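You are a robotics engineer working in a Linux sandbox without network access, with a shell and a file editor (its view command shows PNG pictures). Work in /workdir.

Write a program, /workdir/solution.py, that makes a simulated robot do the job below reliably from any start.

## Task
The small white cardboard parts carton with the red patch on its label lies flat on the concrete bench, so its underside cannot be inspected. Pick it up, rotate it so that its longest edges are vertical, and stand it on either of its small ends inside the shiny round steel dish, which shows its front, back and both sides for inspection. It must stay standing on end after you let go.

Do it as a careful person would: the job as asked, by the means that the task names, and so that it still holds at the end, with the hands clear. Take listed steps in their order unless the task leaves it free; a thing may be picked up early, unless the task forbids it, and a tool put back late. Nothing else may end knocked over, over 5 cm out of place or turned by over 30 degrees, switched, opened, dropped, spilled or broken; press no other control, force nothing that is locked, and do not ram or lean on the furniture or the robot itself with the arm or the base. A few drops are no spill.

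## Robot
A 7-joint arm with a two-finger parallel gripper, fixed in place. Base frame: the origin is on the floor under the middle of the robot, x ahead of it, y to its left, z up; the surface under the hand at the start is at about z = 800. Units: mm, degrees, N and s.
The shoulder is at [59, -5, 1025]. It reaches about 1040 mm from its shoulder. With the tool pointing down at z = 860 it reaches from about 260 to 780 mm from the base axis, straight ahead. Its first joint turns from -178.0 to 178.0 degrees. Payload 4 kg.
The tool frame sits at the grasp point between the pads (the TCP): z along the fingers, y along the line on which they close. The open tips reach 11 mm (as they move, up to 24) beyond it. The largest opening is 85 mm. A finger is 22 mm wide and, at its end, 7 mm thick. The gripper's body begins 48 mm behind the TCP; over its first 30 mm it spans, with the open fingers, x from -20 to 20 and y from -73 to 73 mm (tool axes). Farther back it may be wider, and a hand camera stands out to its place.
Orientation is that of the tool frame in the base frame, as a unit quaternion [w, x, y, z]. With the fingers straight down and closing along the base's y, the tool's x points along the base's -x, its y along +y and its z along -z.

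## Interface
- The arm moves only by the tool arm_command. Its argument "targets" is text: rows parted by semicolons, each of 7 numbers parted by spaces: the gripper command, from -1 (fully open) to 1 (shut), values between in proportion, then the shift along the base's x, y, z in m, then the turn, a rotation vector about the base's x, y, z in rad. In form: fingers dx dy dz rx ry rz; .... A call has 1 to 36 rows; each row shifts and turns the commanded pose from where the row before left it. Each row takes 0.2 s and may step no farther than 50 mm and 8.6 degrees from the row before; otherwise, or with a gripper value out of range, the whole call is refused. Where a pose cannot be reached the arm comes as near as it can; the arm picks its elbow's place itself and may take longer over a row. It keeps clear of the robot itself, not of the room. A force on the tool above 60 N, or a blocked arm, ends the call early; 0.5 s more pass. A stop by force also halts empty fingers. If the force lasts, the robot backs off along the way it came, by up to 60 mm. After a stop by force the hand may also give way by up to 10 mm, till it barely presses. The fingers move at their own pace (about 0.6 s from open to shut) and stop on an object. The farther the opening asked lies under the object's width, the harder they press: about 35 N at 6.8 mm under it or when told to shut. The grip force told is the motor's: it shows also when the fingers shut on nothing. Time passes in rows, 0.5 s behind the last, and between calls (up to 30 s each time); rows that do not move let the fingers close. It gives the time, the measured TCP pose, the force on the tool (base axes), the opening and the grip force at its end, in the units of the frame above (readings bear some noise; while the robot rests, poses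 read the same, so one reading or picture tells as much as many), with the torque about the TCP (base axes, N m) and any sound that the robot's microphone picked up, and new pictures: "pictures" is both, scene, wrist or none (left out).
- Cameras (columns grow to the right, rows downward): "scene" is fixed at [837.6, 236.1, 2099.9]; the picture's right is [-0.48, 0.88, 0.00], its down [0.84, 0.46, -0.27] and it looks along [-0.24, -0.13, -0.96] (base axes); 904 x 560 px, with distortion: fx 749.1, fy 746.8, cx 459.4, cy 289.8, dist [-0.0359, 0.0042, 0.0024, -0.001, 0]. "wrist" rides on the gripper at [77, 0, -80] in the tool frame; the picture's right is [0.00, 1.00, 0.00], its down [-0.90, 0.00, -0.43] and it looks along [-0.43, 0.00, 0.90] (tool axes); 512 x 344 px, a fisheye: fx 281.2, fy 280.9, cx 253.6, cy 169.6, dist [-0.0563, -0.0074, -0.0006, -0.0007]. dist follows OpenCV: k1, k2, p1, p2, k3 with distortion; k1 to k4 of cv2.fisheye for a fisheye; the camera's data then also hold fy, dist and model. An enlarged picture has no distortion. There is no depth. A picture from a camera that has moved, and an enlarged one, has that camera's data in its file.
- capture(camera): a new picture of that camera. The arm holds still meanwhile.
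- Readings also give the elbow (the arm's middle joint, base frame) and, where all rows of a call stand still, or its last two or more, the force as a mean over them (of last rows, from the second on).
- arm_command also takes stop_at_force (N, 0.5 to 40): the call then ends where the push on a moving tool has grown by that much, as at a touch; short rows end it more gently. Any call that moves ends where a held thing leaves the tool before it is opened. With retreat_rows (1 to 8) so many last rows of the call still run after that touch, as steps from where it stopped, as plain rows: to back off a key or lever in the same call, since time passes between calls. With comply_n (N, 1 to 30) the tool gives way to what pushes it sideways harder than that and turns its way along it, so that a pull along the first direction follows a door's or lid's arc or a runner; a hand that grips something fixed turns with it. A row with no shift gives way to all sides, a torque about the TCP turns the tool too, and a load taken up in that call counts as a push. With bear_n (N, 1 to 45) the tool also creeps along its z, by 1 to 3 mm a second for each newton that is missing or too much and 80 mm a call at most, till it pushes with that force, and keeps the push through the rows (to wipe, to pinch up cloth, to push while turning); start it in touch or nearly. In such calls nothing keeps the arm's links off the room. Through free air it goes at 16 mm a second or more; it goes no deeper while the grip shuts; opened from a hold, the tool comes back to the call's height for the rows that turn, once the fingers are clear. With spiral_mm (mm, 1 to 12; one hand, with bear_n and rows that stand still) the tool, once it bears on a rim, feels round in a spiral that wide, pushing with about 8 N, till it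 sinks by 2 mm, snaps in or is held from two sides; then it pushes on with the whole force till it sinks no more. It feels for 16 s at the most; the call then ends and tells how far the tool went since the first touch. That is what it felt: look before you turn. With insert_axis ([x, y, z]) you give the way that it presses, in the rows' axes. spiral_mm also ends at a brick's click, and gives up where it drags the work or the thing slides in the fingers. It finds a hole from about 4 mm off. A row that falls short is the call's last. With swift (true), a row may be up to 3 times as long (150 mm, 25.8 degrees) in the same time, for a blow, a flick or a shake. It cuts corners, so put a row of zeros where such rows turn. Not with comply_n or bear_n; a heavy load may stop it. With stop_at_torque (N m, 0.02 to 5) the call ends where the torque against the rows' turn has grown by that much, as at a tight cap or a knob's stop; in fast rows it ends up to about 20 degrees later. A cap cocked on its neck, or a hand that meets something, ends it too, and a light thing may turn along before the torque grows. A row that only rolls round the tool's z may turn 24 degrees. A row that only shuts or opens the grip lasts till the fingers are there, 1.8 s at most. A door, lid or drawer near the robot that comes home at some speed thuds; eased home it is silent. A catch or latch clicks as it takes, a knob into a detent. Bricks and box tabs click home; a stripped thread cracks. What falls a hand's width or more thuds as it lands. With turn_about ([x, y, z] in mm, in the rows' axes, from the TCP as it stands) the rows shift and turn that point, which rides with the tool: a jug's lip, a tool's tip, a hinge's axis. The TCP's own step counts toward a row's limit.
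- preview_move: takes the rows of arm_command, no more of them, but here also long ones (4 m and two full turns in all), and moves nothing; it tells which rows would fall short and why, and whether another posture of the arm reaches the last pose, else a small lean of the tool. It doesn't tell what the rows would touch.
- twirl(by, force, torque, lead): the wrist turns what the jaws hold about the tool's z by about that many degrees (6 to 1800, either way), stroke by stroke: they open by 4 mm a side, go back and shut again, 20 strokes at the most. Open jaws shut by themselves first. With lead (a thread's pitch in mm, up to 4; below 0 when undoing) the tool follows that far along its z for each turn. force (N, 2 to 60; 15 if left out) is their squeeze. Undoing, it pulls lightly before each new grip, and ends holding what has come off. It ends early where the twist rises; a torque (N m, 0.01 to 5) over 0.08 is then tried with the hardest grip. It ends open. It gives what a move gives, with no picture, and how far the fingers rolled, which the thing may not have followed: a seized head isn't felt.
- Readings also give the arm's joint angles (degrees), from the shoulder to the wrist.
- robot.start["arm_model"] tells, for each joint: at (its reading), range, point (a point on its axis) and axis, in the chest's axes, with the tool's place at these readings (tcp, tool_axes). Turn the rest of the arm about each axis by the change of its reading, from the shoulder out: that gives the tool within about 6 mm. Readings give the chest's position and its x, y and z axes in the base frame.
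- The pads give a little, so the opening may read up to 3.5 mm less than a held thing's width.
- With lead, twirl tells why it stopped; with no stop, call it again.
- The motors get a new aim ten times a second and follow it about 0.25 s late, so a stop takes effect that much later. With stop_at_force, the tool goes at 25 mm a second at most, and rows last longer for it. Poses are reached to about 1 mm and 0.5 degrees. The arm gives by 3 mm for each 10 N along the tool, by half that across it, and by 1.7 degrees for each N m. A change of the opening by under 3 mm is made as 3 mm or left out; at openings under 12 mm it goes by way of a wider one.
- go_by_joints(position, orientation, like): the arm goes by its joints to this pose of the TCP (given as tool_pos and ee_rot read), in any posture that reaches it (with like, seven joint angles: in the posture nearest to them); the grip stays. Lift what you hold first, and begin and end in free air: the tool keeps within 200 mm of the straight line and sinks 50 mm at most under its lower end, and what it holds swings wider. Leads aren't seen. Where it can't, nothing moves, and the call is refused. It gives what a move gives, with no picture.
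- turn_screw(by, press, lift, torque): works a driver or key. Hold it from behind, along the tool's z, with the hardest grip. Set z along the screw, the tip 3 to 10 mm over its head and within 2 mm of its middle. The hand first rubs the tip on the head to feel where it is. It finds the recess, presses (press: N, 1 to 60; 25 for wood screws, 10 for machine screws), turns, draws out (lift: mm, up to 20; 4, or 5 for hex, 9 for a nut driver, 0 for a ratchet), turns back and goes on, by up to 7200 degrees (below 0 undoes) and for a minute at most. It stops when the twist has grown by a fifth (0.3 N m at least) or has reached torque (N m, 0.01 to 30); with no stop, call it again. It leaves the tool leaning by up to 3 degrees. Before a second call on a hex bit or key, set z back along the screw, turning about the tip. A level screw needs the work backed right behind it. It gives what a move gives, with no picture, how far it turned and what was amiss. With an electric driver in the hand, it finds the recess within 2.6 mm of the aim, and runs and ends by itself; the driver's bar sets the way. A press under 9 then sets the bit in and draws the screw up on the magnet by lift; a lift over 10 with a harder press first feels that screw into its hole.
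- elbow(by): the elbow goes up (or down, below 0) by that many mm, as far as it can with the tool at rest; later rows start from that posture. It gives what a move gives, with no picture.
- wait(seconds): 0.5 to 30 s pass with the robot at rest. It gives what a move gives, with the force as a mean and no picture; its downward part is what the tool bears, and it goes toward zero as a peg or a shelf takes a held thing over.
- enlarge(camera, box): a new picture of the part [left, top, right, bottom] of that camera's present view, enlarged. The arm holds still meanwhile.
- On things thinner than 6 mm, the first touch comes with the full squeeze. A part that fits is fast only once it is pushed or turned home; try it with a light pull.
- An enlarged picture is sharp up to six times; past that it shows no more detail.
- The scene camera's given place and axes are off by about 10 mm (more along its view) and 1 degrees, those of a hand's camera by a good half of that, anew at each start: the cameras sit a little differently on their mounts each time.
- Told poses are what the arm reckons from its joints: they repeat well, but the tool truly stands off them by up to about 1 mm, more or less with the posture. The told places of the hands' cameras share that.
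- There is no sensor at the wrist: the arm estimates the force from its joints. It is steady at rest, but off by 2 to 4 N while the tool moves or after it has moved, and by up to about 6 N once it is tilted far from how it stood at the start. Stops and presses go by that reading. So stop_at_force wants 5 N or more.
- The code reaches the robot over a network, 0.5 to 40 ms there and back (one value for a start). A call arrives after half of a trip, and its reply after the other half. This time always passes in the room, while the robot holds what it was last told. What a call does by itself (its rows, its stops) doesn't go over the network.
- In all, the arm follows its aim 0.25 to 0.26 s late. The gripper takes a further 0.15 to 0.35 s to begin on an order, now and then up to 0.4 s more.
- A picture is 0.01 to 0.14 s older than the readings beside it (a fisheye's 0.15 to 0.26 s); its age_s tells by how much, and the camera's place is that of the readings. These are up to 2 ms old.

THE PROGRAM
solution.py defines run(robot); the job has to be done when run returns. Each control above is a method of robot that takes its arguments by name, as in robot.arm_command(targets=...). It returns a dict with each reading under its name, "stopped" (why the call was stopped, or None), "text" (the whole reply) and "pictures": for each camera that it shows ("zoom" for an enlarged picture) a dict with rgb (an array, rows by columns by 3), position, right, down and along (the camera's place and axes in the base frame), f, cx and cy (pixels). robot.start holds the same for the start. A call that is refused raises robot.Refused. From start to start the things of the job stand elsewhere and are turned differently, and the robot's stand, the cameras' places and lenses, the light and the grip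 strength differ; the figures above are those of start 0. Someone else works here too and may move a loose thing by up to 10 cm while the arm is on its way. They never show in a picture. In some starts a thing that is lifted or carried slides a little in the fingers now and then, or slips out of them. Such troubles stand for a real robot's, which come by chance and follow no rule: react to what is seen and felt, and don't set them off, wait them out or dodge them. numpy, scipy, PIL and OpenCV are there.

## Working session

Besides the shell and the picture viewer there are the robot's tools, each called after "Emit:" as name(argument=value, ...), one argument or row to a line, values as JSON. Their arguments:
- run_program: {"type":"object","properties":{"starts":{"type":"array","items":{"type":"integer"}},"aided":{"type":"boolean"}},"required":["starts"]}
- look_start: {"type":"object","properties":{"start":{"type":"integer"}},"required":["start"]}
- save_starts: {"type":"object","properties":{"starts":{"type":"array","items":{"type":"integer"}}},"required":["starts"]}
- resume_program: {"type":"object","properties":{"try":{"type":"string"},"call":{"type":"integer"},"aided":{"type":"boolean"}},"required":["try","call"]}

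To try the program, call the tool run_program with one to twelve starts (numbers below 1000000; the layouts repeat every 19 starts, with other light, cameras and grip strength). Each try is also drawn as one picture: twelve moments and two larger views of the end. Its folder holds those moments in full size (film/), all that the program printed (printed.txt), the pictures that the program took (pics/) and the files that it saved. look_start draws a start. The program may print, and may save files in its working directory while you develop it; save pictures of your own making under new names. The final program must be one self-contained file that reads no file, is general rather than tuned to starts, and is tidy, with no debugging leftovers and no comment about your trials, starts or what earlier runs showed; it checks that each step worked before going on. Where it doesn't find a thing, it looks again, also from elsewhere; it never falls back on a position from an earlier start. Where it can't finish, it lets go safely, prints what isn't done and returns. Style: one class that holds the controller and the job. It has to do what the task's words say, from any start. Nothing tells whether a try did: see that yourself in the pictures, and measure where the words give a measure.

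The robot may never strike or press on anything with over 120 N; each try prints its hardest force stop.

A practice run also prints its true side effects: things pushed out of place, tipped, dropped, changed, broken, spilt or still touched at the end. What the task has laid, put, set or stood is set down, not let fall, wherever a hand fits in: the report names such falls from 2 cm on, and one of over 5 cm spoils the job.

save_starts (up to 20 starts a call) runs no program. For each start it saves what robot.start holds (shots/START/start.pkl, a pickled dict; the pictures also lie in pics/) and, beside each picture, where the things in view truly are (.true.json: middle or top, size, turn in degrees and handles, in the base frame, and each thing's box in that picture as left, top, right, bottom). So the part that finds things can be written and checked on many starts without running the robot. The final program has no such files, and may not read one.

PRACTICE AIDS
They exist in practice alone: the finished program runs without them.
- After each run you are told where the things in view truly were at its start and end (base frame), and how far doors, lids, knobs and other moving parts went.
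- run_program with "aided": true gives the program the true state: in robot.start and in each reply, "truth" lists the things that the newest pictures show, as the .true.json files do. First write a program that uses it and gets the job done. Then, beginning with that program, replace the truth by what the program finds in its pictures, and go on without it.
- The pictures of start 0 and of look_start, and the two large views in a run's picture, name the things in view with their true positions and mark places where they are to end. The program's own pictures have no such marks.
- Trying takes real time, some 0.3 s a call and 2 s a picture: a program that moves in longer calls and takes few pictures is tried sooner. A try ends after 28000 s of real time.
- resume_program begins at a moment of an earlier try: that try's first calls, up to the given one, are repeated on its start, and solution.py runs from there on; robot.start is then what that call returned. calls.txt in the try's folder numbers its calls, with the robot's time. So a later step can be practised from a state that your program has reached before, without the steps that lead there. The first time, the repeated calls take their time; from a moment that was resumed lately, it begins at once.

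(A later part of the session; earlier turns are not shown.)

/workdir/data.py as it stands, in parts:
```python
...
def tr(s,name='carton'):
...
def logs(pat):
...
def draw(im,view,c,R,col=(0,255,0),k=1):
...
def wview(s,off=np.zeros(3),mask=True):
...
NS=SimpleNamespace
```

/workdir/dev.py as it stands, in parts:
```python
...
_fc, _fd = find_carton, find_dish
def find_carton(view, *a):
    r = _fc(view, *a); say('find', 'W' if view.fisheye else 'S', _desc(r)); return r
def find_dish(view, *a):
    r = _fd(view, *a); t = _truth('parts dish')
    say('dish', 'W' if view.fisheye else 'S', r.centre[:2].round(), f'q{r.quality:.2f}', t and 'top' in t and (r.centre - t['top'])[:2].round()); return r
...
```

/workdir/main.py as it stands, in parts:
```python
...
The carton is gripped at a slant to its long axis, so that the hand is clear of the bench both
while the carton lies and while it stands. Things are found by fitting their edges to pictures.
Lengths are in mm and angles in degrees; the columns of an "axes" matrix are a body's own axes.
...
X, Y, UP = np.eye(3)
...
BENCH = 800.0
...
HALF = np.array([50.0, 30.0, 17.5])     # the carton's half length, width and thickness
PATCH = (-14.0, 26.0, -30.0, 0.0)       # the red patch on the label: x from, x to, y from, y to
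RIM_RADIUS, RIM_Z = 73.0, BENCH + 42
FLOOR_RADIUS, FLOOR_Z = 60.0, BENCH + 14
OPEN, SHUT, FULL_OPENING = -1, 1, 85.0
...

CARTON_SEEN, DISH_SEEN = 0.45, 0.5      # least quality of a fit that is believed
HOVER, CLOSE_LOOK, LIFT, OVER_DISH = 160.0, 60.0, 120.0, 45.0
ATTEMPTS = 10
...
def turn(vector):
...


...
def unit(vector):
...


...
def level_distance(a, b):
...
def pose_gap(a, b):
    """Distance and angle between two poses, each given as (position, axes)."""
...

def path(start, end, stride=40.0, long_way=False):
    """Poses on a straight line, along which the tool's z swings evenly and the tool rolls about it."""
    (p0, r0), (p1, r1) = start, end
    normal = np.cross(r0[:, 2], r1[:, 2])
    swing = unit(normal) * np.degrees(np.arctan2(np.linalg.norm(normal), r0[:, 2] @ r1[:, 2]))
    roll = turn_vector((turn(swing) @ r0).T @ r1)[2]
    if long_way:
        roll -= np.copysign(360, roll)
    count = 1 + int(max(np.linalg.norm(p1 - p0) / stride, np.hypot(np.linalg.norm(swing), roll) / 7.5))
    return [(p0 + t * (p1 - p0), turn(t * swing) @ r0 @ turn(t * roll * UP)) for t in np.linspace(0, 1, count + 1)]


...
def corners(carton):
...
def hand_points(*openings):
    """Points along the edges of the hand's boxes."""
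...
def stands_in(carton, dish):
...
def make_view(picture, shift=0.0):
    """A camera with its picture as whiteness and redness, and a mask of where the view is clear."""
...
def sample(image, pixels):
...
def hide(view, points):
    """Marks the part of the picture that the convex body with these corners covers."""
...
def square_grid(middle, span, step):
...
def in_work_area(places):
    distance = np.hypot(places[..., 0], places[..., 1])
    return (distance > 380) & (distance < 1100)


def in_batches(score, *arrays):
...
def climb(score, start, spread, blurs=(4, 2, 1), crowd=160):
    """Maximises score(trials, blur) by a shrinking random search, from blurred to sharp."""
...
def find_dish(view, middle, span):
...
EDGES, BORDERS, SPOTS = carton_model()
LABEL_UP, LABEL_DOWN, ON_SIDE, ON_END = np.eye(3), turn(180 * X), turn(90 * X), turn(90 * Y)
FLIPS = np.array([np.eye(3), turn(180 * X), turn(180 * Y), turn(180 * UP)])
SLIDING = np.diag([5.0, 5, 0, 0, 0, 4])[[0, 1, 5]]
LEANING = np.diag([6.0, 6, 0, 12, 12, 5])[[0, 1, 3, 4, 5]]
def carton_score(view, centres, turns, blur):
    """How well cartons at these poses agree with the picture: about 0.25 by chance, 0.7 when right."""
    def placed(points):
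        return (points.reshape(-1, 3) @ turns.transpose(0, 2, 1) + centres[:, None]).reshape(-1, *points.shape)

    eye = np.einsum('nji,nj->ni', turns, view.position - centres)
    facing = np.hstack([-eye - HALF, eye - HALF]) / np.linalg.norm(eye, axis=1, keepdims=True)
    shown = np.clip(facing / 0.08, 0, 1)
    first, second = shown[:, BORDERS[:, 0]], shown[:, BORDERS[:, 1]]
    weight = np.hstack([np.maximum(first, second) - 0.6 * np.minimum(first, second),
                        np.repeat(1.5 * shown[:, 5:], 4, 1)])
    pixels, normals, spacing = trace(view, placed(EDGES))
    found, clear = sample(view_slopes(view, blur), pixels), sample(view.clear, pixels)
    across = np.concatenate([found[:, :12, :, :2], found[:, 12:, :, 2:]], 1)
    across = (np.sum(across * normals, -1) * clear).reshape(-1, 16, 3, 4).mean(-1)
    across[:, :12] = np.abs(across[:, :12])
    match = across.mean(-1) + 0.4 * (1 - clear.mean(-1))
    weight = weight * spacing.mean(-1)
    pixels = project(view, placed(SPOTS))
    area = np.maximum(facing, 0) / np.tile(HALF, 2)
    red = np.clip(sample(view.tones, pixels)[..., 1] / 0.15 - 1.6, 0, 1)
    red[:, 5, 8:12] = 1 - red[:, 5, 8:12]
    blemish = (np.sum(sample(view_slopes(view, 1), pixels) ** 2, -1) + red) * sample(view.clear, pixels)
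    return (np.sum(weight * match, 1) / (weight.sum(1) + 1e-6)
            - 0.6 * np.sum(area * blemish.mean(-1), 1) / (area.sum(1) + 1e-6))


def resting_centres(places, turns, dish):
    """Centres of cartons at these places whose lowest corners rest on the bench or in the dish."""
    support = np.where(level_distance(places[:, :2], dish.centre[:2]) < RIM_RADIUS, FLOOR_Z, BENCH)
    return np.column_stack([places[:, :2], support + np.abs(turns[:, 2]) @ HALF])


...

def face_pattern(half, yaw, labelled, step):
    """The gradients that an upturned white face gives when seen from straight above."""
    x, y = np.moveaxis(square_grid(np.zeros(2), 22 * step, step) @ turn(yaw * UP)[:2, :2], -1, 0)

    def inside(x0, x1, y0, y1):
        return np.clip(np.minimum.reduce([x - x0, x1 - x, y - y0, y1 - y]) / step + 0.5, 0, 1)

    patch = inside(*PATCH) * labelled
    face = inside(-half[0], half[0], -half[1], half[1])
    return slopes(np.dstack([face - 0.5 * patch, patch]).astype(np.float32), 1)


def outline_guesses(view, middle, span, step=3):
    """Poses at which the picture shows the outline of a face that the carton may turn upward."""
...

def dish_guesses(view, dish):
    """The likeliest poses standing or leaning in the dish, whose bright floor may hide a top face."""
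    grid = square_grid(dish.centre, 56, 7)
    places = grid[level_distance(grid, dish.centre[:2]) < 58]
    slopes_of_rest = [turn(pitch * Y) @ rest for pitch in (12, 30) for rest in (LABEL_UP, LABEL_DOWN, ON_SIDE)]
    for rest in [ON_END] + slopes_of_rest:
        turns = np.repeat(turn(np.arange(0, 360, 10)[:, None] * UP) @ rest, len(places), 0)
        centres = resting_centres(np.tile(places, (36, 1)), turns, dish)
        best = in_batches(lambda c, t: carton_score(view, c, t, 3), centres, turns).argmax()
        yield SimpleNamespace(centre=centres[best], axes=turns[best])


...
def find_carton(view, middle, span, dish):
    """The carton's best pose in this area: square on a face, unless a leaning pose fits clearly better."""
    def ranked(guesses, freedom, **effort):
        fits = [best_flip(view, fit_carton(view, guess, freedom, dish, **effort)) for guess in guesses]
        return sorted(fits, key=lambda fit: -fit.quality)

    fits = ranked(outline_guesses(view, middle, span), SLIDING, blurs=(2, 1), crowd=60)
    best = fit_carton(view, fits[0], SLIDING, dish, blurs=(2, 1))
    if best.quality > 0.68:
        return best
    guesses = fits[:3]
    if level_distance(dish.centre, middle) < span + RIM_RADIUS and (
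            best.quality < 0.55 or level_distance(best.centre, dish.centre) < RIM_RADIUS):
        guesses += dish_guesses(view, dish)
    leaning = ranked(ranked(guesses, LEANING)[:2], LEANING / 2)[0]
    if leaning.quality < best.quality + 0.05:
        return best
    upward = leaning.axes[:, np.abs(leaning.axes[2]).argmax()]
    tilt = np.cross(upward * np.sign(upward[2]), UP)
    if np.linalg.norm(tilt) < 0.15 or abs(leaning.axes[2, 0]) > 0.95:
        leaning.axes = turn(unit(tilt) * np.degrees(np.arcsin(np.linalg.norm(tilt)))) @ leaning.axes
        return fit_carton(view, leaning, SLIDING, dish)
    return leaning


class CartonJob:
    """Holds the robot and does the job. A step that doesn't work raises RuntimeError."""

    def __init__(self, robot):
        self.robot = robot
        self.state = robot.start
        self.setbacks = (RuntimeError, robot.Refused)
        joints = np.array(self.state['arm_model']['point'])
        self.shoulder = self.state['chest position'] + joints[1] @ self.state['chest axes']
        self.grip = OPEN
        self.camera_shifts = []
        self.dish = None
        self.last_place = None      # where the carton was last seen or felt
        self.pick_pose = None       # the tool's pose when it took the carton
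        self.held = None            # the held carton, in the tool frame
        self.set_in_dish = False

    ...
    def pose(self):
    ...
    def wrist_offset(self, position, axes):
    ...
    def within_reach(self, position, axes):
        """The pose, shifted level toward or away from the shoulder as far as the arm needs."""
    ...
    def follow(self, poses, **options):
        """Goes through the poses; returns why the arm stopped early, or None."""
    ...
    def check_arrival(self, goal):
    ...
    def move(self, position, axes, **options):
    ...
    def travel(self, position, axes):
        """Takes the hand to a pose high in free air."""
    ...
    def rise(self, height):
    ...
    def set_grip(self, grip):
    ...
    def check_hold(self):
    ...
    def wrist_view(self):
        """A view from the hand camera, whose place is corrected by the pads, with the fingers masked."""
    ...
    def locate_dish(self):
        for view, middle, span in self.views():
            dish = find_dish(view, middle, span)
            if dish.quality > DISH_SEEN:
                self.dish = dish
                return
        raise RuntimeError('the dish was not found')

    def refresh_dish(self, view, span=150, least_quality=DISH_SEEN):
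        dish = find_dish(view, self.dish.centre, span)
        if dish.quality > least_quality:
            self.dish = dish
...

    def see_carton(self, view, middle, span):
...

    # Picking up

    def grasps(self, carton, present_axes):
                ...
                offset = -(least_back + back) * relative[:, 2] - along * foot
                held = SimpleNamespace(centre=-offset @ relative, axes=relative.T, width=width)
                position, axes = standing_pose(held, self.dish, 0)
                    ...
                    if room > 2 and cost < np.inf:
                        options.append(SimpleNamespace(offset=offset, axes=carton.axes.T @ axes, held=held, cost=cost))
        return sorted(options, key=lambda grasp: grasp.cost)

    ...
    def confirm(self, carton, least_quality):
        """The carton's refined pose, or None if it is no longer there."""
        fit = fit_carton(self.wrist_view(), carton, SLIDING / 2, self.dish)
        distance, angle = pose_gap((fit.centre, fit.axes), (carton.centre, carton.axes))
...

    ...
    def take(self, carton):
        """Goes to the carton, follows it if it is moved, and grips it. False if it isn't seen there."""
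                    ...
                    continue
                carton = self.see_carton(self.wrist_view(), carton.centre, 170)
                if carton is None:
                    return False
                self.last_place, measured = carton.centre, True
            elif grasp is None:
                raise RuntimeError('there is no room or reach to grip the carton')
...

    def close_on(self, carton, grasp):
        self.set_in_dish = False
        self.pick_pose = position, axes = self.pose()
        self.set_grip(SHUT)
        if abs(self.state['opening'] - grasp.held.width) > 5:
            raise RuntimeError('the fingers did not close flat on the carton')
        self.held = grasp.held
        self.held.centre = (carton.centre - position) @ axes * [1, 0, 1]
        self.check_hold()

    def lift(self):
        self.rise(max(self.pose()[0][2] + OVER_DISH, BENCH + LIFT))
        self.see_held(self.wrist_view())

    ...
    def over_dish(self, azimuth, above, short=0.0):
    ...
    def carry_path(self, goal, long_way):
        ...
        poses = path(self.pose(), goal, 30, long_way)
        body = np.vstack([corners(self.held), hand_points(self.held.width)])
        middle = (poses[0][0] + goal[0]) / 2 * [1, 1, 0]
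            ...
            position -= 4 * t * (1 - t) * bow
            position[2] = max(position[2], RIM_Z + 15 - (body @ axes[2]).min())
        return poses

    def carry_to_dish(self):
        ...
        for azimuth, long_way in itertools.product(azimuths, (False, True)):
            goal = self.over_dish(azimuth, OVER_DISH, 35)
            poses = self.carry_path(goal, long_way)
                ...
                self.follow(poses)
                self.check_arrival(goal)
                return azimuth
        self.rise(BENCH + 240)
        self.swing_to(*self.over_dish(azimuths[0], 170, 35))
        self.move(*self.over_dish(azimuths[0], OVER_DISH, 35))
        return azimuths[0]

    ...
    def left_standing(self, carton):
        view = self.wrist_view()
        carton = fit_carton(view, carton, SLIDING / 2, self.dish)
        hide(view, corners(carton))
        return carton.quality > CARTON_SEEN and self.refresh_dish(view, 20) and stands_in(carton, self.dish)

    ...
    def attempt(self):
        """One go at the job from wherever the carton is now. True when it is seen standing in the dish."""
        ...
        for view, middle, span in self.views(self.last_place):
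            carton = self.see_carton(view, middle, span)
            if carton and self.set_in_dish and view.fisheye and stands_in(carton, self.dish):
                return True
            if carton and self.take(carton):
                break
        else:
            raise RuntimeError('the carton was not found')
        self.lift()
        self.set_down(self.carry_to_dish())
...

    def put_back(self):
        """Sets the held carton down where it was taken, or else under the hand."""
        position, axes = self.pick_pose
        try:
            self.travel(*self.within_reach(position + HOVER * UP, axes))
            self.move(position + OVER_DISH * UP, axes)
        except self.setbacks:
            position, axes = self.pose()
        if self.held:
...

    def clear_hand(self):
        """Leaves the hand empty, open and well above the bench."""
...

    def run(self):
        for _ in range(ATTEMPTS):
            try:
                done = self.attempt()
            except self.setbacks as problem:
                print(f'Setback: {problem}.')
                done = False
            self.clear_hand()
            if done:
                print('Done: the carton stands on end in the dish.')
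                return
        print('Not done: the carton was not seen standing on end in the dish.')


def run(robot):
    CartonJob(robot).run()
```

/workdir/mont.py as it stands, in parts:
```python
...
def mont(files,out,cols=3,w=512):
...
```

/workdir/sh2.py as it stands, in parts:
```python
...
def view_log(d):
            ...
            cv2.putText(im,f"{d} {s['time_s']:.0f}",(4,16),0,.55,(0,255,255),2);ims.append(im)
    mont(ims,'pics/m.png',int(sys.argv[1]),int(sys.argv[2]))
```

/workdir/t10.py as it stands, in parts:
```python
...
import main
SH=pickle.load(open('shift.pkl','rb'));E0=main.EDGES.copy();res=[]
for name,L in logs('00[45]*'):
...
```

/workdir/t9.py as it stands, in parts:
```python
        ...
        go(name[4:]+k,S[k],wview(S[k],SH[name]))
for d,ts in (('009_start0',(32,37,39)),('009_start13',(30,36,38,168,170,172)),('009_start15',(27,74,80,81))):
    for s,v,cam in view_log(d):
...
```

```bash
cd /workdir; cat > ed.py <<'E'
s=open('main.py').read()
def rep(a,b):
    global s
    assert s.count(a)==1,(s.count(a),a)
    s=s.replace(a,b)
def between(a,b,new):
    global s
    assert s.count(a)==1,(s.count(a),a)
    i=s.index(a);j=s.index(b,i);s=s[:i]+new+s[j:]
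def save(): open('main.py','w').write(s)
E
python - <<'E'
from ed import *
rep('PATCH = (-14.0, 26.0, -30.0, 0.0)','PATCH = (-15.0, 25.0, -30.0, 0.0)')
between('def resting_centres','def face_pattern','''def agreement(views, centres, turns, blur):
    return np.mean([in_batches(lambda c, t: carton_score(view, c, t, blur), centres, turns) for view in views], 0)


def resting_centres(places, turns, dish):
    """Centres of cartons at these places whose lowest corners rest on the bench or in the dish."""
    support = np.where(level_distance(places[:, :2], dish.centre[:2]) < RIM_RADIUS, FLOOR_Z, BENCH)
    return np.column_stack([places[:, :2], support + np.abs(turns[:, 2]) @ HALF])


def fit_carton(views, carton, freedom, dish=None, **effort):
    """Refines a pose. Each row of freedom is a likely shift and turn; given the dish, the carton rests."""
    def poses(trials):
        change = trials @ freedom
        centres, turns = carton.centre + change[:, :3], turn(change[:, 3:]) @ carton.axes
        return centres if dish is None else resting_centres(centres, turns, dish), turns

    def score(trials, blur):
        return agreement(views, *poses(trials), blur) - 0.002 * np.sum(trials ** 2, 1)

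    best, quality = climb(score, np.zeros(len(freedom)), np.ones(len(freedom)), **effort)
    centres, turns = poses(best[None])
    return SimpleNamespace(centre=centres[0], axes=turns[0], quality=quality)


''')
between('def dish_guesses','class CartonJob','''def dish_guesses(views, dish, rests):
    """For each way of resting, the likeliest pose in the dish, whose bright floor may hide a top face."""
    grid = square_grid(dish.centre, 54, 6)
    places = grid[level_distance(grid, dish.centre[:2]) < 56]
    for rest in rests:
        turns = np.repeat(turn(np.arange(0, 360, 10)[:, None] * UP) @ rest, len(places), 0)
        centres = resting_centres(np.tile(places, (36, 1)), turns, dish)
        best = agreement(views, centres, turns, 3).argmax()
        yield SimpleNamespace(centre=centres[best], axes=turns[best])


def ranked_fits(views, guesses, freedom, dish, **effort):
    """The guesses refined, each with its label on the side that suits the pictures, best first."""
    fits = [fit_carton(views, guess, freedom, dish, **effort) for guess in guesses]
    for fit in fits:
        scores = agreement(views, np.tile(fit.centre, (4, 1)), fit.axes @ FLIPS, 1)
        fit.axes, fit.quality = fit.axes @ FLIPS[scores.argmax()], scores.max()
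    return sorted(fits, key=lambda fit: -fit.quality)


def find_carton(views, middle, span, dish):
    """The carton's best pose in this area: square on a face, unless two views show that it leans."""
    guesses = [guess for view in views for guess in outline_guesses(view, middle, span)]
    fits = ranked_fits(views, guesses, SLIDING, dish, blurs=(2, 1), crowd=60)
    near_dish = level_distance(dish.centre, middle) < span + RIM_RADIUS and (
        fits[0].quality < CARTON_SURE or level_distance(fits[0].centre, dish.centre) < RIM_RADIUS)
    guesses = fits[:3] + list(dish_guesses(views, dish, [ON_END, ON_END @ FLIPS[1]] * near_dish))
    best = ranked_fits(views, guesses, SLIDING, dish)[0]
    if best.quality > CARTON_SURE or len(views) < 2:
        return best
    propped = [turn(pitch * Y) @ rest for pitch in (12, 28) for rest in (LABEL_UP, LABEL_DOWN, ON_SIDE)]
    guesses = [best] + fits[:3] + list(dish_guesses(views, dish, propped * near_dish))
    leaning = ranked_fits(views, ranked_fits(views, guesses, LEANING, dish)[:2], LEANING / 2, dish)[0]
    upward = leaning.axes[:, np.abs(leaning.axes[2]).argmax()]
    tilt = np.cross(upward * np.sign(upward[2]), UP)
    if np.linalg.norm(tilt) > 0.15 and leaning.quality > best.quality + 0.06:
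        return leaning
    leaning.axes = turn(unit(tilt) * np.degrees(np.arcsin(np.linalg.norm(tilt)))) @ leaning.axes
    return ranked_fits(views, [best, leaning], SLIDING, dish)[0]


''')
rep("CARTON_SEEN, DISH_SEEN = 0.45, 0.5      # least quality of a fit that is believed","CARTON_SEEN, CARTON_SURE, DISH_SEEN = 0.42, 0.68, 0.5     # qualities of fits")
between('    def refresh_dish','    # Picking up','''    def refresh_dish(self, view, span=150):
        dish = find_dish(view, self.dish.centre, span)
        if dish.quality > DISH_SEEN:
            self.dish = dish
        return dish.quality > DISH_SEEN

    def measure_carton(self, middle):
        """Looks for the carton from here and, unless that leaves no doubt, also from a step aside."""
        views = [self.wrist_view()]
        if level_distance(self.dish.centre, middle) < 280:
            self.refresh_dish(views[0])
        carton = find_carton(views, middle, 170, self.dish)
        if carton.quality < CARTON_SURE:
            here = position, axes = self.pose()
            aside = np.cross(UP, unit(axes[:, 2] * [1, 1, 0]))
            aside *= -np.sign(aside @ self.wrist_offset(*here))
            self.follow(path(here, self.within_reach(position + 80 * aside, axes)))
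            views.append(self.wrist_view())
            self.move(*here)
            carton = find_carton(views, middle, 170, self.dish)
        return carton if carton.quality > CARTON_SEEN else None

    def see_held(self, view):
        """Measures how the carton sits in the fingers, where it may have slid, and masks it in the view."""
        position, axes = self.pose()
        x, y, z = axes.T
        expected, turned = position + axes @ self.held.centre, axes @ self.grasp.held.axes
        slides = square_grid(np.zeros(2), 54, 2).reshape(-1, 2) @ [x, z]
        scores = agreement([view], expected + slides, np.tile(turned, (len(slides), 1, 1)), 3)
        slide = slides[np.argmax(scores - 0.001 * np.linalg.norm(slides, axis=1))]
        freedom = np.array([np.r_[2 * x, 0, 0, 0], np.r_[2 * z, 0, 0, 0], np.r_[y, 0, 0, 0], np.r_[0, 0, 0, 1.7 * y]])
        fit = fit_carton([view], SimpleNamespace(centre=expected + slide, axes=turned), freedom)
        if fit.quality < 0.36 or np.any(np.abs((position - fit.centre) @ fit.axes) > HALF + [-5, 3, 3]):
            raise RuntimeError('the carton does not sit well in the fingers')
        self.held = SimpleNamespace(centre=(fit.centre - position) @ axes, axes=axes.T @ fit.axes)
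        hide(view, corners(fit))

''')
rep("fit = fit_carton(self.wrist_view(), carton, SLIDING / 2, self.dish)","fit = fit_carton([self.wrist_view()], carton, SLIDING / 2, self.dish)")
rep("carton = self.see_carton(self.wrist_view(), carton.centre, 170)","carton = self.measure_carton(carton.centre)")
rep("held = SimpleNamespace(centre=-offset @ relative, axes=relative.T, width=width)","held = SimpleNamespace(centre=-offset @ relative, axes=relative.T)")
rep("options.append(SimpleNamespace(offset=offset, axes=carton.axes.T @ axes, held=held, cost=cost))","""options.append(SimpleNamespace(
                            offset=offset, axes=carton.axes.T @ axes, held=held, width=width, cost=cost))""")
between("    def close_on","    def lift",'''    def close_on(self, carton, grasp):
        self.grasp, self.set_in_dish = grasp, False
        self.pick_pose = position, axes = self.pose()
        self.set_grip(SHUT)
        if abs(self.state['opening'] - grasp.width) > 5:
            raise RuntimeError('the fingers did not close flat on the carton')
        self.held = SimpleNamespace(centre=(carton.centre - position) @ axes * [1, 0, 1], axes=grasp.held.axes)
        self.check_hold()

''')
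rep("hand_points(self.held.width)","hand_points(self.grasp.width)")
rep("        self.pick_pose = None       # the tool's pose when it took the carton\n","        self.grasp = None\n        self.pick_pose = None       # the tool's pose when it took the carton\n")
rep("RIM_Z + 15 - (body","FLOOR_Z + CARRY - (body")
rep("goal = self.over_dish(azimuth, OVER_DISH, 35)","goal = self.over_dish(azimuth, CARRY, 35)")
rep("                self.check_arrival(goal)\n                return azimuth","                self.check_arrival(poses[-1])\n                return azimuth")
rep("self.move(*self.over_dish(azimuths[0], OVER_DISH, 35))","self.move(*self.over_dish(azimuths[0], CARRY, 35))")
rep("HOVER, CLOSE_LOOK, LIFT, OVER_DISH = 160.0, 60.0, 120.0, 45.0","HOVER, CLOSE_LOOK, LIFT, CARRY, OVER_DISH = 160.0, 60.0, 120.0, 55.0, 45.0")
rep("self.rise(max(self.pose()[0][2] + OVER_DISH, BENCH + LIFT))","self.rise(max(self.pose()[0][2] + CARRY, BENCH + LIFT))")
rep('''        carton = fit_carton(view, carton, SLIDING / 2, self.dish)
        hide(view, corners(carton))
        return carton.quality > CARTON_SEEN and''','''        carton.axes = standing(carton.axes)
        carton = fit_carton([view], carton, SLIDING / 2, self.dish)
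        hide(view, corners(carton))
        return carton.quality > 0.38 and''')
rep('''    upward = leaning.axes[:, np.abs(leaning.axes[2]).argmax()]
    tilt = np.cross(upward * np.sign(upward[2]), UP)
    if np.linalg.norm(tilt) > 0.15 and leaning.quality > best.quality + 0.06:
        return leaning
    leaning.axes = turn(unit(tilt) * np.degrees(np.arcsin(np.linalg.norm(tilt)))) @ leaning.axes
''','''    if np.abs(leaning.axes[2]).max() < np.cos(np.radians(9)) and leaning.quality > best.quality + 0.06:
        return leaning
    leaning.axes = squared(leaning.axes)
''')
rep('standing(carton.axes)','squared(carton.axes)')
rep('''def path(start, end''','''def swing_between(a, b):
    """The least turn that takes the direction a to b."""
    normal = np.cross(a, b)
    return unit(normal) * np.degrees(np.arctan2(np.linalg.norm(normal), a @ b))


def squared(axes):
    """The axes, tipped so that the one nearest to the vertical is vertical."""
    upward = axes[:, np.abs(axes[2]).argmax()]
    return turn(swing_between(upward * np.sign(upward[2]), UP)) @ axes


def path(start, end''')
rep('''    normal = np.cross(r0[:, 2], r1[:, 2])
    swing = unit(normal) * np.degrees(np.arctan2(np.linalg.norm(normal), r0[:, 2] @ r1[:, 2]))
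''','''    swing = swing_between(r0[:, 2], r1[:, 2])
''')
rep('''            carton = self.see_carton(view, middle, span)
            if carton and self.set_in_dish and view.fisheye and stands_in(carton, self.dish):
                return True
            if carton and self.take(carton):
                break
        else:
            raise RuntimeError('the carton was not found')
''','''            guess = find_carton([view], middle, span, self.dish)
            if guess.quality > 0.36 and self.take(guess):
                break
        else:
            raise RuntimeError('the carton was not found')
        if not self.held:
            return True
''')
rep('''                self.last_place, measured = carton.centre, True
''','''                if self.set_in_dish and stands_in(carton, self.dish):
                    return True
                self.last_place, measured = carton.centre, True
''')
rep('''        position, axes = self.pick_pose
        try:
            self.travel(*self.within_reach(position + HOVER * UP, axes))
            self.move(position + OVER_DISH * UP, axes)
''','''        position, axes = self.pick_pose
        try:
            if level_distance(self.pose()[0], position) > 25 or pose_gap(self.pose(), self.pick_pose)[1] > 5:
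                self.travel(*self.within_reach(position + HOVER * UP, axes))
            self.move(np.append(position[:2], self.pose()[0][2]), axes)
''')
save()
E
sed -i "s/def find_carton(view, \*a):/def find_carton(views, *a):/; s/r = _fc(view, \*a); say('find', 'W' if view.fisheye else 'S'/r = _fc(views, *a); say('find', 'W'*len(views) if views[0].fisheye else 'S'/" dev.py
cat > t6.py <<'E'
from sh2 import *
SH=pickle.load(open('shift.pkl','rb'));ims=[]
def go(tag,ss,vs,d):
    c=np.array(tr(ss[0])['centre']);t0=time.time();b=find_carton(vs,c+[20,30,0],170,d);e=np.linalg.norm(b.centre-c);lim=7 if vs[0].fisheye else 40
    if e>lim or b.quality<.45 or tilt(b.axes)>1:
        im=ss[0]['pictures']['wrist' if vs[0].fisheye else 'scene']['rgb'][...,::-1].copy();draw(im,vs[0],b.centre,b.axes);cv2.putText(im,tag,(4,16),0,.6,(0,255,255),2);ims.append(im)
    return f"{tag.split()[-1]}:{e:.0f} {b.quality:.2f} t{tilt(b.axes):.0f} {time.time()-t0:.0f}s"+('!!' if e>lim else '')
for name,L in logs('005*'):
    S=dict(L);d=NS(centre=np.array(tr(S['start'],'parts dish')['top']));line=[]
    for ks in ('hover','v0','v1','v2','v0+v1','v1+v2','park'):
        ss=[S[k] for k in ks.split('+')]
        line.append(go(name+' '+ks,ss,[make_view(s['pictures']['scene']) if ks=='park' else wview(s,SH[name]) for s in ss],d))
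    print(name[4:],*line,flush=True)
for dd,T in (('009_start13',[(69,),(69,82),(95,108),(129,142)]),('009_start15',[(16,),(34,),(53,),(61,),(53,61),(110,),(121,),(110,121),(183,195),(259,269)])):
    V={round(s['time_s']):(s,v) for s,v,cam in view_log(dd) if cam=='wrist'};d=NS(centre=np.array([704,-276,814.] if '13' in dd else [754,-233,814.]))
    print(dd,*[go(f"{dd} {'+'.join(map(str,ts))}",[V[t][0] for t in ts],[V[t][1] for t in ts],d) for ts in T],flush=True)
mont(ims,'pics/m.png',4,448)
E
python t6.py
```

```text
Traceback (most recent call last):
  File "/workdir/t6.py", line 12, in <module>
    line.append(go(name+' '+ks,ss,[make_view(s['pictures']['scene']) if ks=='park' else wview(s,SH[name]) for s in ss],d))
                ~~^^^^^^^^^^^^^^^^^^^^^^^^^^^^^^^^^^^^^^^^^^^^^^^^^^^^^^^^^^^^^^^^^^^^^^^^^^^^^^^^^^^^^^^^^^^^^^^^^^^^^^^
  File "/workdir/t6.py", line 4, in go
    c=np.array(tr(ss[0])['centre']);t0=time.time();b=find_carton(vs,c+[20,30,0],170,d);e=np.linalg.norm(b.centre-c);lim=7 if vs[0].fisheye else 40
                                                     ~~~~~~~~~~~^^^^^^^^^^^^^^^^^^^^^^
  File "/workdir/main.py", line 438, in find_carton
    guesses = fits[:3] + list(dish_guesses(views, dish, [ON_END, ON_END @ FLIPS[1]] * near_dish))
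                                                        ~~~~~~~~~~~~~~~~~~~~~~~~~~~~^~~~~~~~~~~
TypeError: can't multiply sequence by non-int of type 'numpy.bool'
```

View /workdir/pics/m.png

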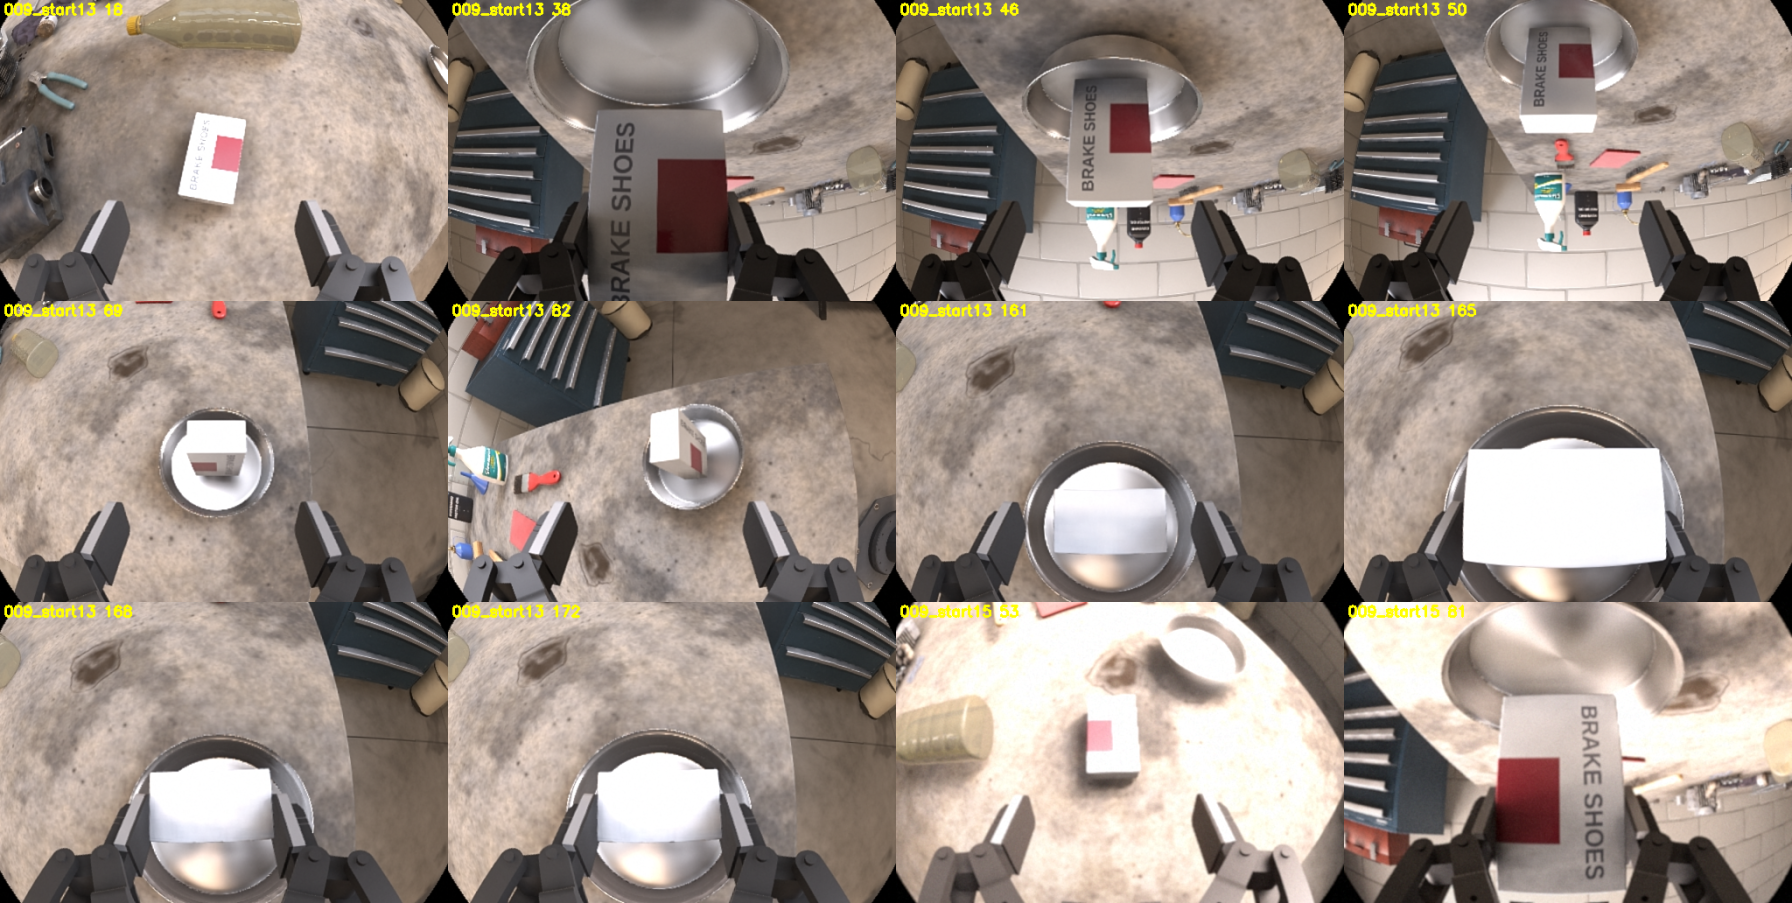

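```bash
cd /workdir; python - <<'E'
from ed import *
rep('[ON_END, ON_END @ FLIPS[1]] * near_dish','[ON_END, ON_END @ FLIPS[2]] if near_dish else []')
rep('propped * near_dish','propped if near_dish else []')
save()
E
python t6.py
```

```text
start20 hover:1 0.76 t0 1s v0:0 0.86 t0 1s v1:2 0.62 t0 1s v2:0 0.61 t0 1s v0+v1:1 0.68 t0 2s v1+v2:0 0.49 t0 7s park:16 0.70 t0 1s
start21 hover:3 0.72 t0 1s v0:4 0.67 t0 1s v1:5 0.69 t0 1s v2:5 0.71 t0 1s v0+v1:4 0.56 t0 7s v1+v2:5 0.43 t0 7s park:17 0.75 t0 1s
start22 hover:1 0.77 t0 1s v0:1 0.86 t0 1s v1:1 0.73 t0 1s v2:1 0.74 t0 1s v0+v1:1 0.73 t0 2s v1+v2:1 0.66 t0 7s park:7 0.72 t0 1s
start24 hover:3 0.64 t0 1s v0:4 0.54 t0 1s v1:5 0.61 t0 1s v2:3 0.66 t0 1s v0+v1:4 0.54 t0 2s v1+v2:4 0.55 t0 3s park:8 0.73 t0 1s
start25 hover:3 0.66 t0 1s v0:4 0.70 t0 1s v1:5 0.68 t0 1s v2:3 0.68 t0 1s v0+v1:4 0.63 t0 2s v1+v2:4 0.47 t0 3s park:11 0.62 t0 1s
start26 hover:5 0.72 t0 1s v0:4 0.55 t0 1s v1:4 0.55 t0 1s v2:5 0.47 t0 1s v0+v1:3 0.42 t0 8s v1+v2:3 0.34 t0 8s park:15 0.63 t0 1s
start27 hover:2 0.77 t0 1s v0:1 0.61 t0 1s v1:45 0.25 t0 1s!! v2:1 0.63 t0 1s v0+v1:1 0.44 t0 7s v1+v2:1 0.44 t0 7s park:12 0.69 t0 1s
start28 hover:2 0.66 t0 1s v0:3 0.66 t0 1s v1:3 0.68 t0 1s v2:4 0.64 t0 1s v0+v1:3 0.62 t0 3s v1+v2:3 0.49 t0 3s park:6 0.69 t0 1s
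start29 hover:1 0.79 t0 1s v0:2 0.45 t0 1s v1:2 0.53 t0 1s v2:2 0.56 t0 1s v0+v1:2 0.46 t0 7s v1+v2:2 0.52 t0 7s park:31 0.56 t0 1s
start30 hover:2 0.72 t0 1s v0:3 0.69 t0 1s v1:3 0.65 t0 1s v2:4 0.61 t0 1s v0+v1:3 0.67 t0 7s v1+v2:3 0.62 t0 7s park:14 0.80 t0 1s
start33 hover:1 0.77 t0 1s v0:7 0.57 t0 1s!! v1:7 0.50 t0 1s!! v2:7 0.51 t0 1s v0+v1:1 0.70 t15 8s v1+v2:3 0.70 t16 7s park:11 0.53 t0 1s
start34 hover:2 0.72 t0 1s v0:2 0.71 t0 1s v1:3 0.72 t0 1s v2:2 0.62 t0 1s v0+v1:2 0.67 t0 3s v1+v2:2 0.46 t0 3s park:10 0.72 t0 1s
009_start13 69:2 0.59 t0 1s 69+82:2 0.49 t0 8s 95+108:2 0.50 t0 7s 129+142:2 0.48 t0 7s
009_start15 16:5 0.67 t0 1s 34:5 0.51 t0 1s 53:10 0.51 t0 1s!! 61:3 0.55 t0 1s 53+61:3 0.51 t0 7s 110:46 0.29 t0 1s!! 121:3 0.53 t0 1s 110+121:3 0.38 t0 7s 183+195:17 0.52 t19 7s!! 259+269:3 0.50 t0 7s
```

View /workdir/pics/m.png

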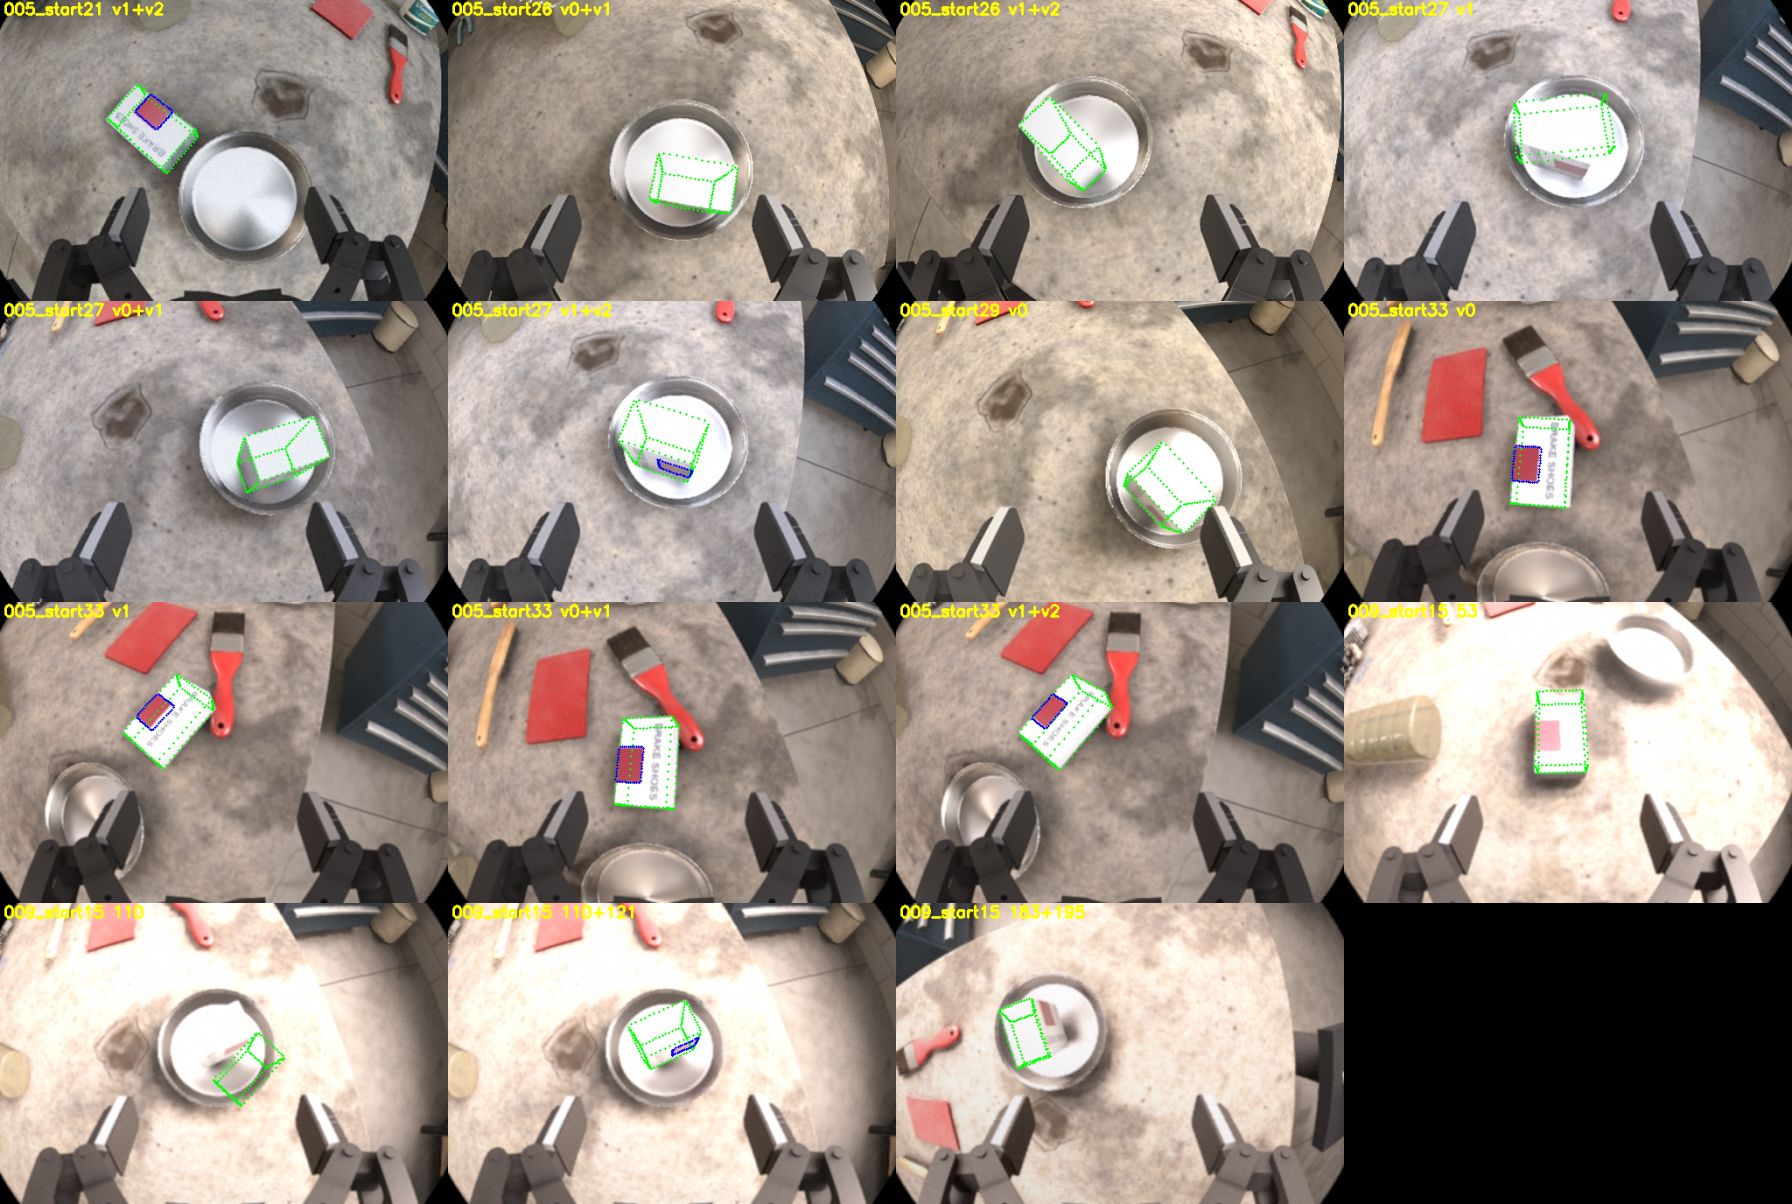

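```bash
cd /workdir; python - <<'E'
from ed import *
rep('''    red = np.clip(sample(view.tones, pixels)[..., 1] / 0.15 - 1.6, 0, 1)
''','''    red = sample(view.tones, pixels)[..., 1]
    red = np.clip((red - red.mean(-1, keepdims=True) - 0.06) / 0.1, 0, 1)
''')
rep('(distance < 1100)','(distance < 1040)')
rep('''def find_carton(views''','''def may_lean(carton, dish):
    """Whether the carton is clearly tilted and may be propped by the dish's rim or by a low thing."""
    points = carton.centre + np.vstack([*EDGES, *SPOTS]) @ carton.axes.T
    gap = np.hypot(level_distance(points, dish.centre) - RIM_RADIUS, points[:, 2] - RIM_Z).min()
    low_on_bench = level_distance(carton.centre, dish.centre) > RIM_RADIUS and abs(carton.axes[2, 2]) > 0.9
    return np.abs(carton.axes[2]).max() < 0.988 and (gap < 10 or low_on_bench)


def find_carton(views''')
between('''    leaning = ranked_fits(views, ranked_fits''','class CartonJob','''    fits = ranked_fits(views, ranked_fits(views, guesses, LEANING, dish)[:3], LEANING / 2, dish)
    for fit in fits:
        if fit.quality > best.quality + 0.06 and may_lean(fit, dish):
            return fit
        fit.axes = squared(fit.axes)
    return ranked_fits(views, [best] + fits, SLIDING, dish)[0]


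''')
rep("raise RuntimeError('the dish was not found')","raise LookupError('the dish was not found')")
rep("raise RuntimeError('the carton was not found')","raise LookupError('the carton was not found')")
between("    def run(self):","def run(robot)",'''    def run(self):
        outcome = 'Not done: the carton was not seen standing on end in the dish.'
        for _ in range(ATTEMPTS):
            try:
                if self.attempt():
                    outcome = 'Done: the carton stands on end in the dish.'
                    break
            except self.setbacks as problem:
                print(f'Setback: {problem}.')
            except LookupError as problem:
                print(f'Giving up: {problem}.')
                break
            finally:
                self.clear_hand()
        print(outcome)


''')
save()
E
python t6.py; cat main.py dev.py > solution.py
```

```text
start20 hover:1 0.76 t0 1s v0:0 0.86 t0 1s v1:1 0.61 t0 1s v2:0 0.61 t0 1s v0+v1:1 0.68 t0 2s v1+v2:0 0.49 t0 8s park:16 0.70 t0 1s
start21 hover:3 0.72 t0 1s v0:4 0.67 t0 1s v1:5 0.69 t0 1s v2:5 0.71 t0 1s v0+v1:4 0.56 t0 8s v1+v2:5 0.43 t0 8s park:17 0.75 t0 1s
start22 hover:1 0.77 t0 1s v0:1 0.86 t0 1s v1:1 0.73 t0 1s v2:1 0.74 t0 1s v0+v1:1 0.73 t0 2s v1+v2:1 0.66 t0 8s park:7 0.72 t0 1s
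start24 hover:3 0.65 t0 1s v0:4 0.57 t0 1s v1:5 0.61 t0 1s v2:3 0.67 t0 1s v0+v1:4 0.56 t0 3s v1+v2:4 0.56 t0 3s park:8 0.73 t0 1s
start25 hover:3 0.66 t0 1s v0:4 0.70 t0 1s v1:5 0.67 t0 1s v2:3 0.68 t0 1s v0+v1:4 0.63 t0 3s v1+v2:4 0.47 t0 3s park:11 0.62 t0 1s
start26 hover:5 0.72 t0 1s v0:4 0.55 t0 1s v1:4 0.55 t0 1s v2:5 0.47 t0 1s v0+v1:3 0.42 t0 8s v1+v2:3 0.34 t0 8s park:15 0.63 t0 1s
start27 hover:2 0.77 t0 1s v0:1 0.61 t0 1s v1:45 0.25 t0 1s!! v2:1 0.63 t0 1s v0+v1:1 0.43 t0 8s v1+v2:1 0.46 t0 8s park:12 0.69 t0 1s
start28 hover:2 0.67 t0 1s v0:3 0.68 t0 1s v1:3 0.68 t0 1s v2:4 0.59 t0 1s v0+v1:3 0.64 t0 3s v1+v2:3 0.50 t0 3s park:6 0.69 t0 1s
start29 hover:1 0.79 t0 1s v0:2 0.44 t0 1s v1:2 0.53 t0 1s v2:2 0.59 t0 1s v0+v1:2 0.47 t0 8s v1+v2:2 0.54 t0 8s park:31 0.57 t0 1s
start30 hover:2 0.72 t0 1s v0:3 0.69 t0 1s v1:3 0.65 t0 1s v2:4 0.61 t0 1s v0+v1:3 0.67 t0 8s v1+v2:3 0.62 t0 8s park:14 0.80 t0 1s
start33 hover:1 0.77 t0 1s v0:7 0.57 t0 1s!! v1:7 0.50 t0 1s!! v2:7 0.51 t0 1s v0+v1:1 0.70 t15 8s v1+v2:3 0.70 t16 8s park:11 0.52 t0 1s
start34 hover:2 0.72 t0 1s v0:2 0.71 t0 1s v1:3 0.72 t0 1s v2:2 0.58 t0 1s v0+v1:2 0.67 t0 3s v1+v2:2 0.45 t0 3s park:10 0.72 t0 1s
009_start13 69:2 0.63 t0 1s 69+82:2 0.51 t0 8s 95+108:2 0.52 t0 8s 129+142:2 0.50 t0 8s
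009_start15 16:5 0.67 t0 1s 34:5 0.51 t0 1s 53:3 0.54 t0 1s 61:3 0.55 t0 1s 53+61:3 0.55 t0 7s 110:46 0.27 t0 1s!! 121:3 0.53 t0 1s 110+121:3 0.39 t0 8s 183+195:2 0.47 t0 8s 259+269:3 0.51 t0 8s
```

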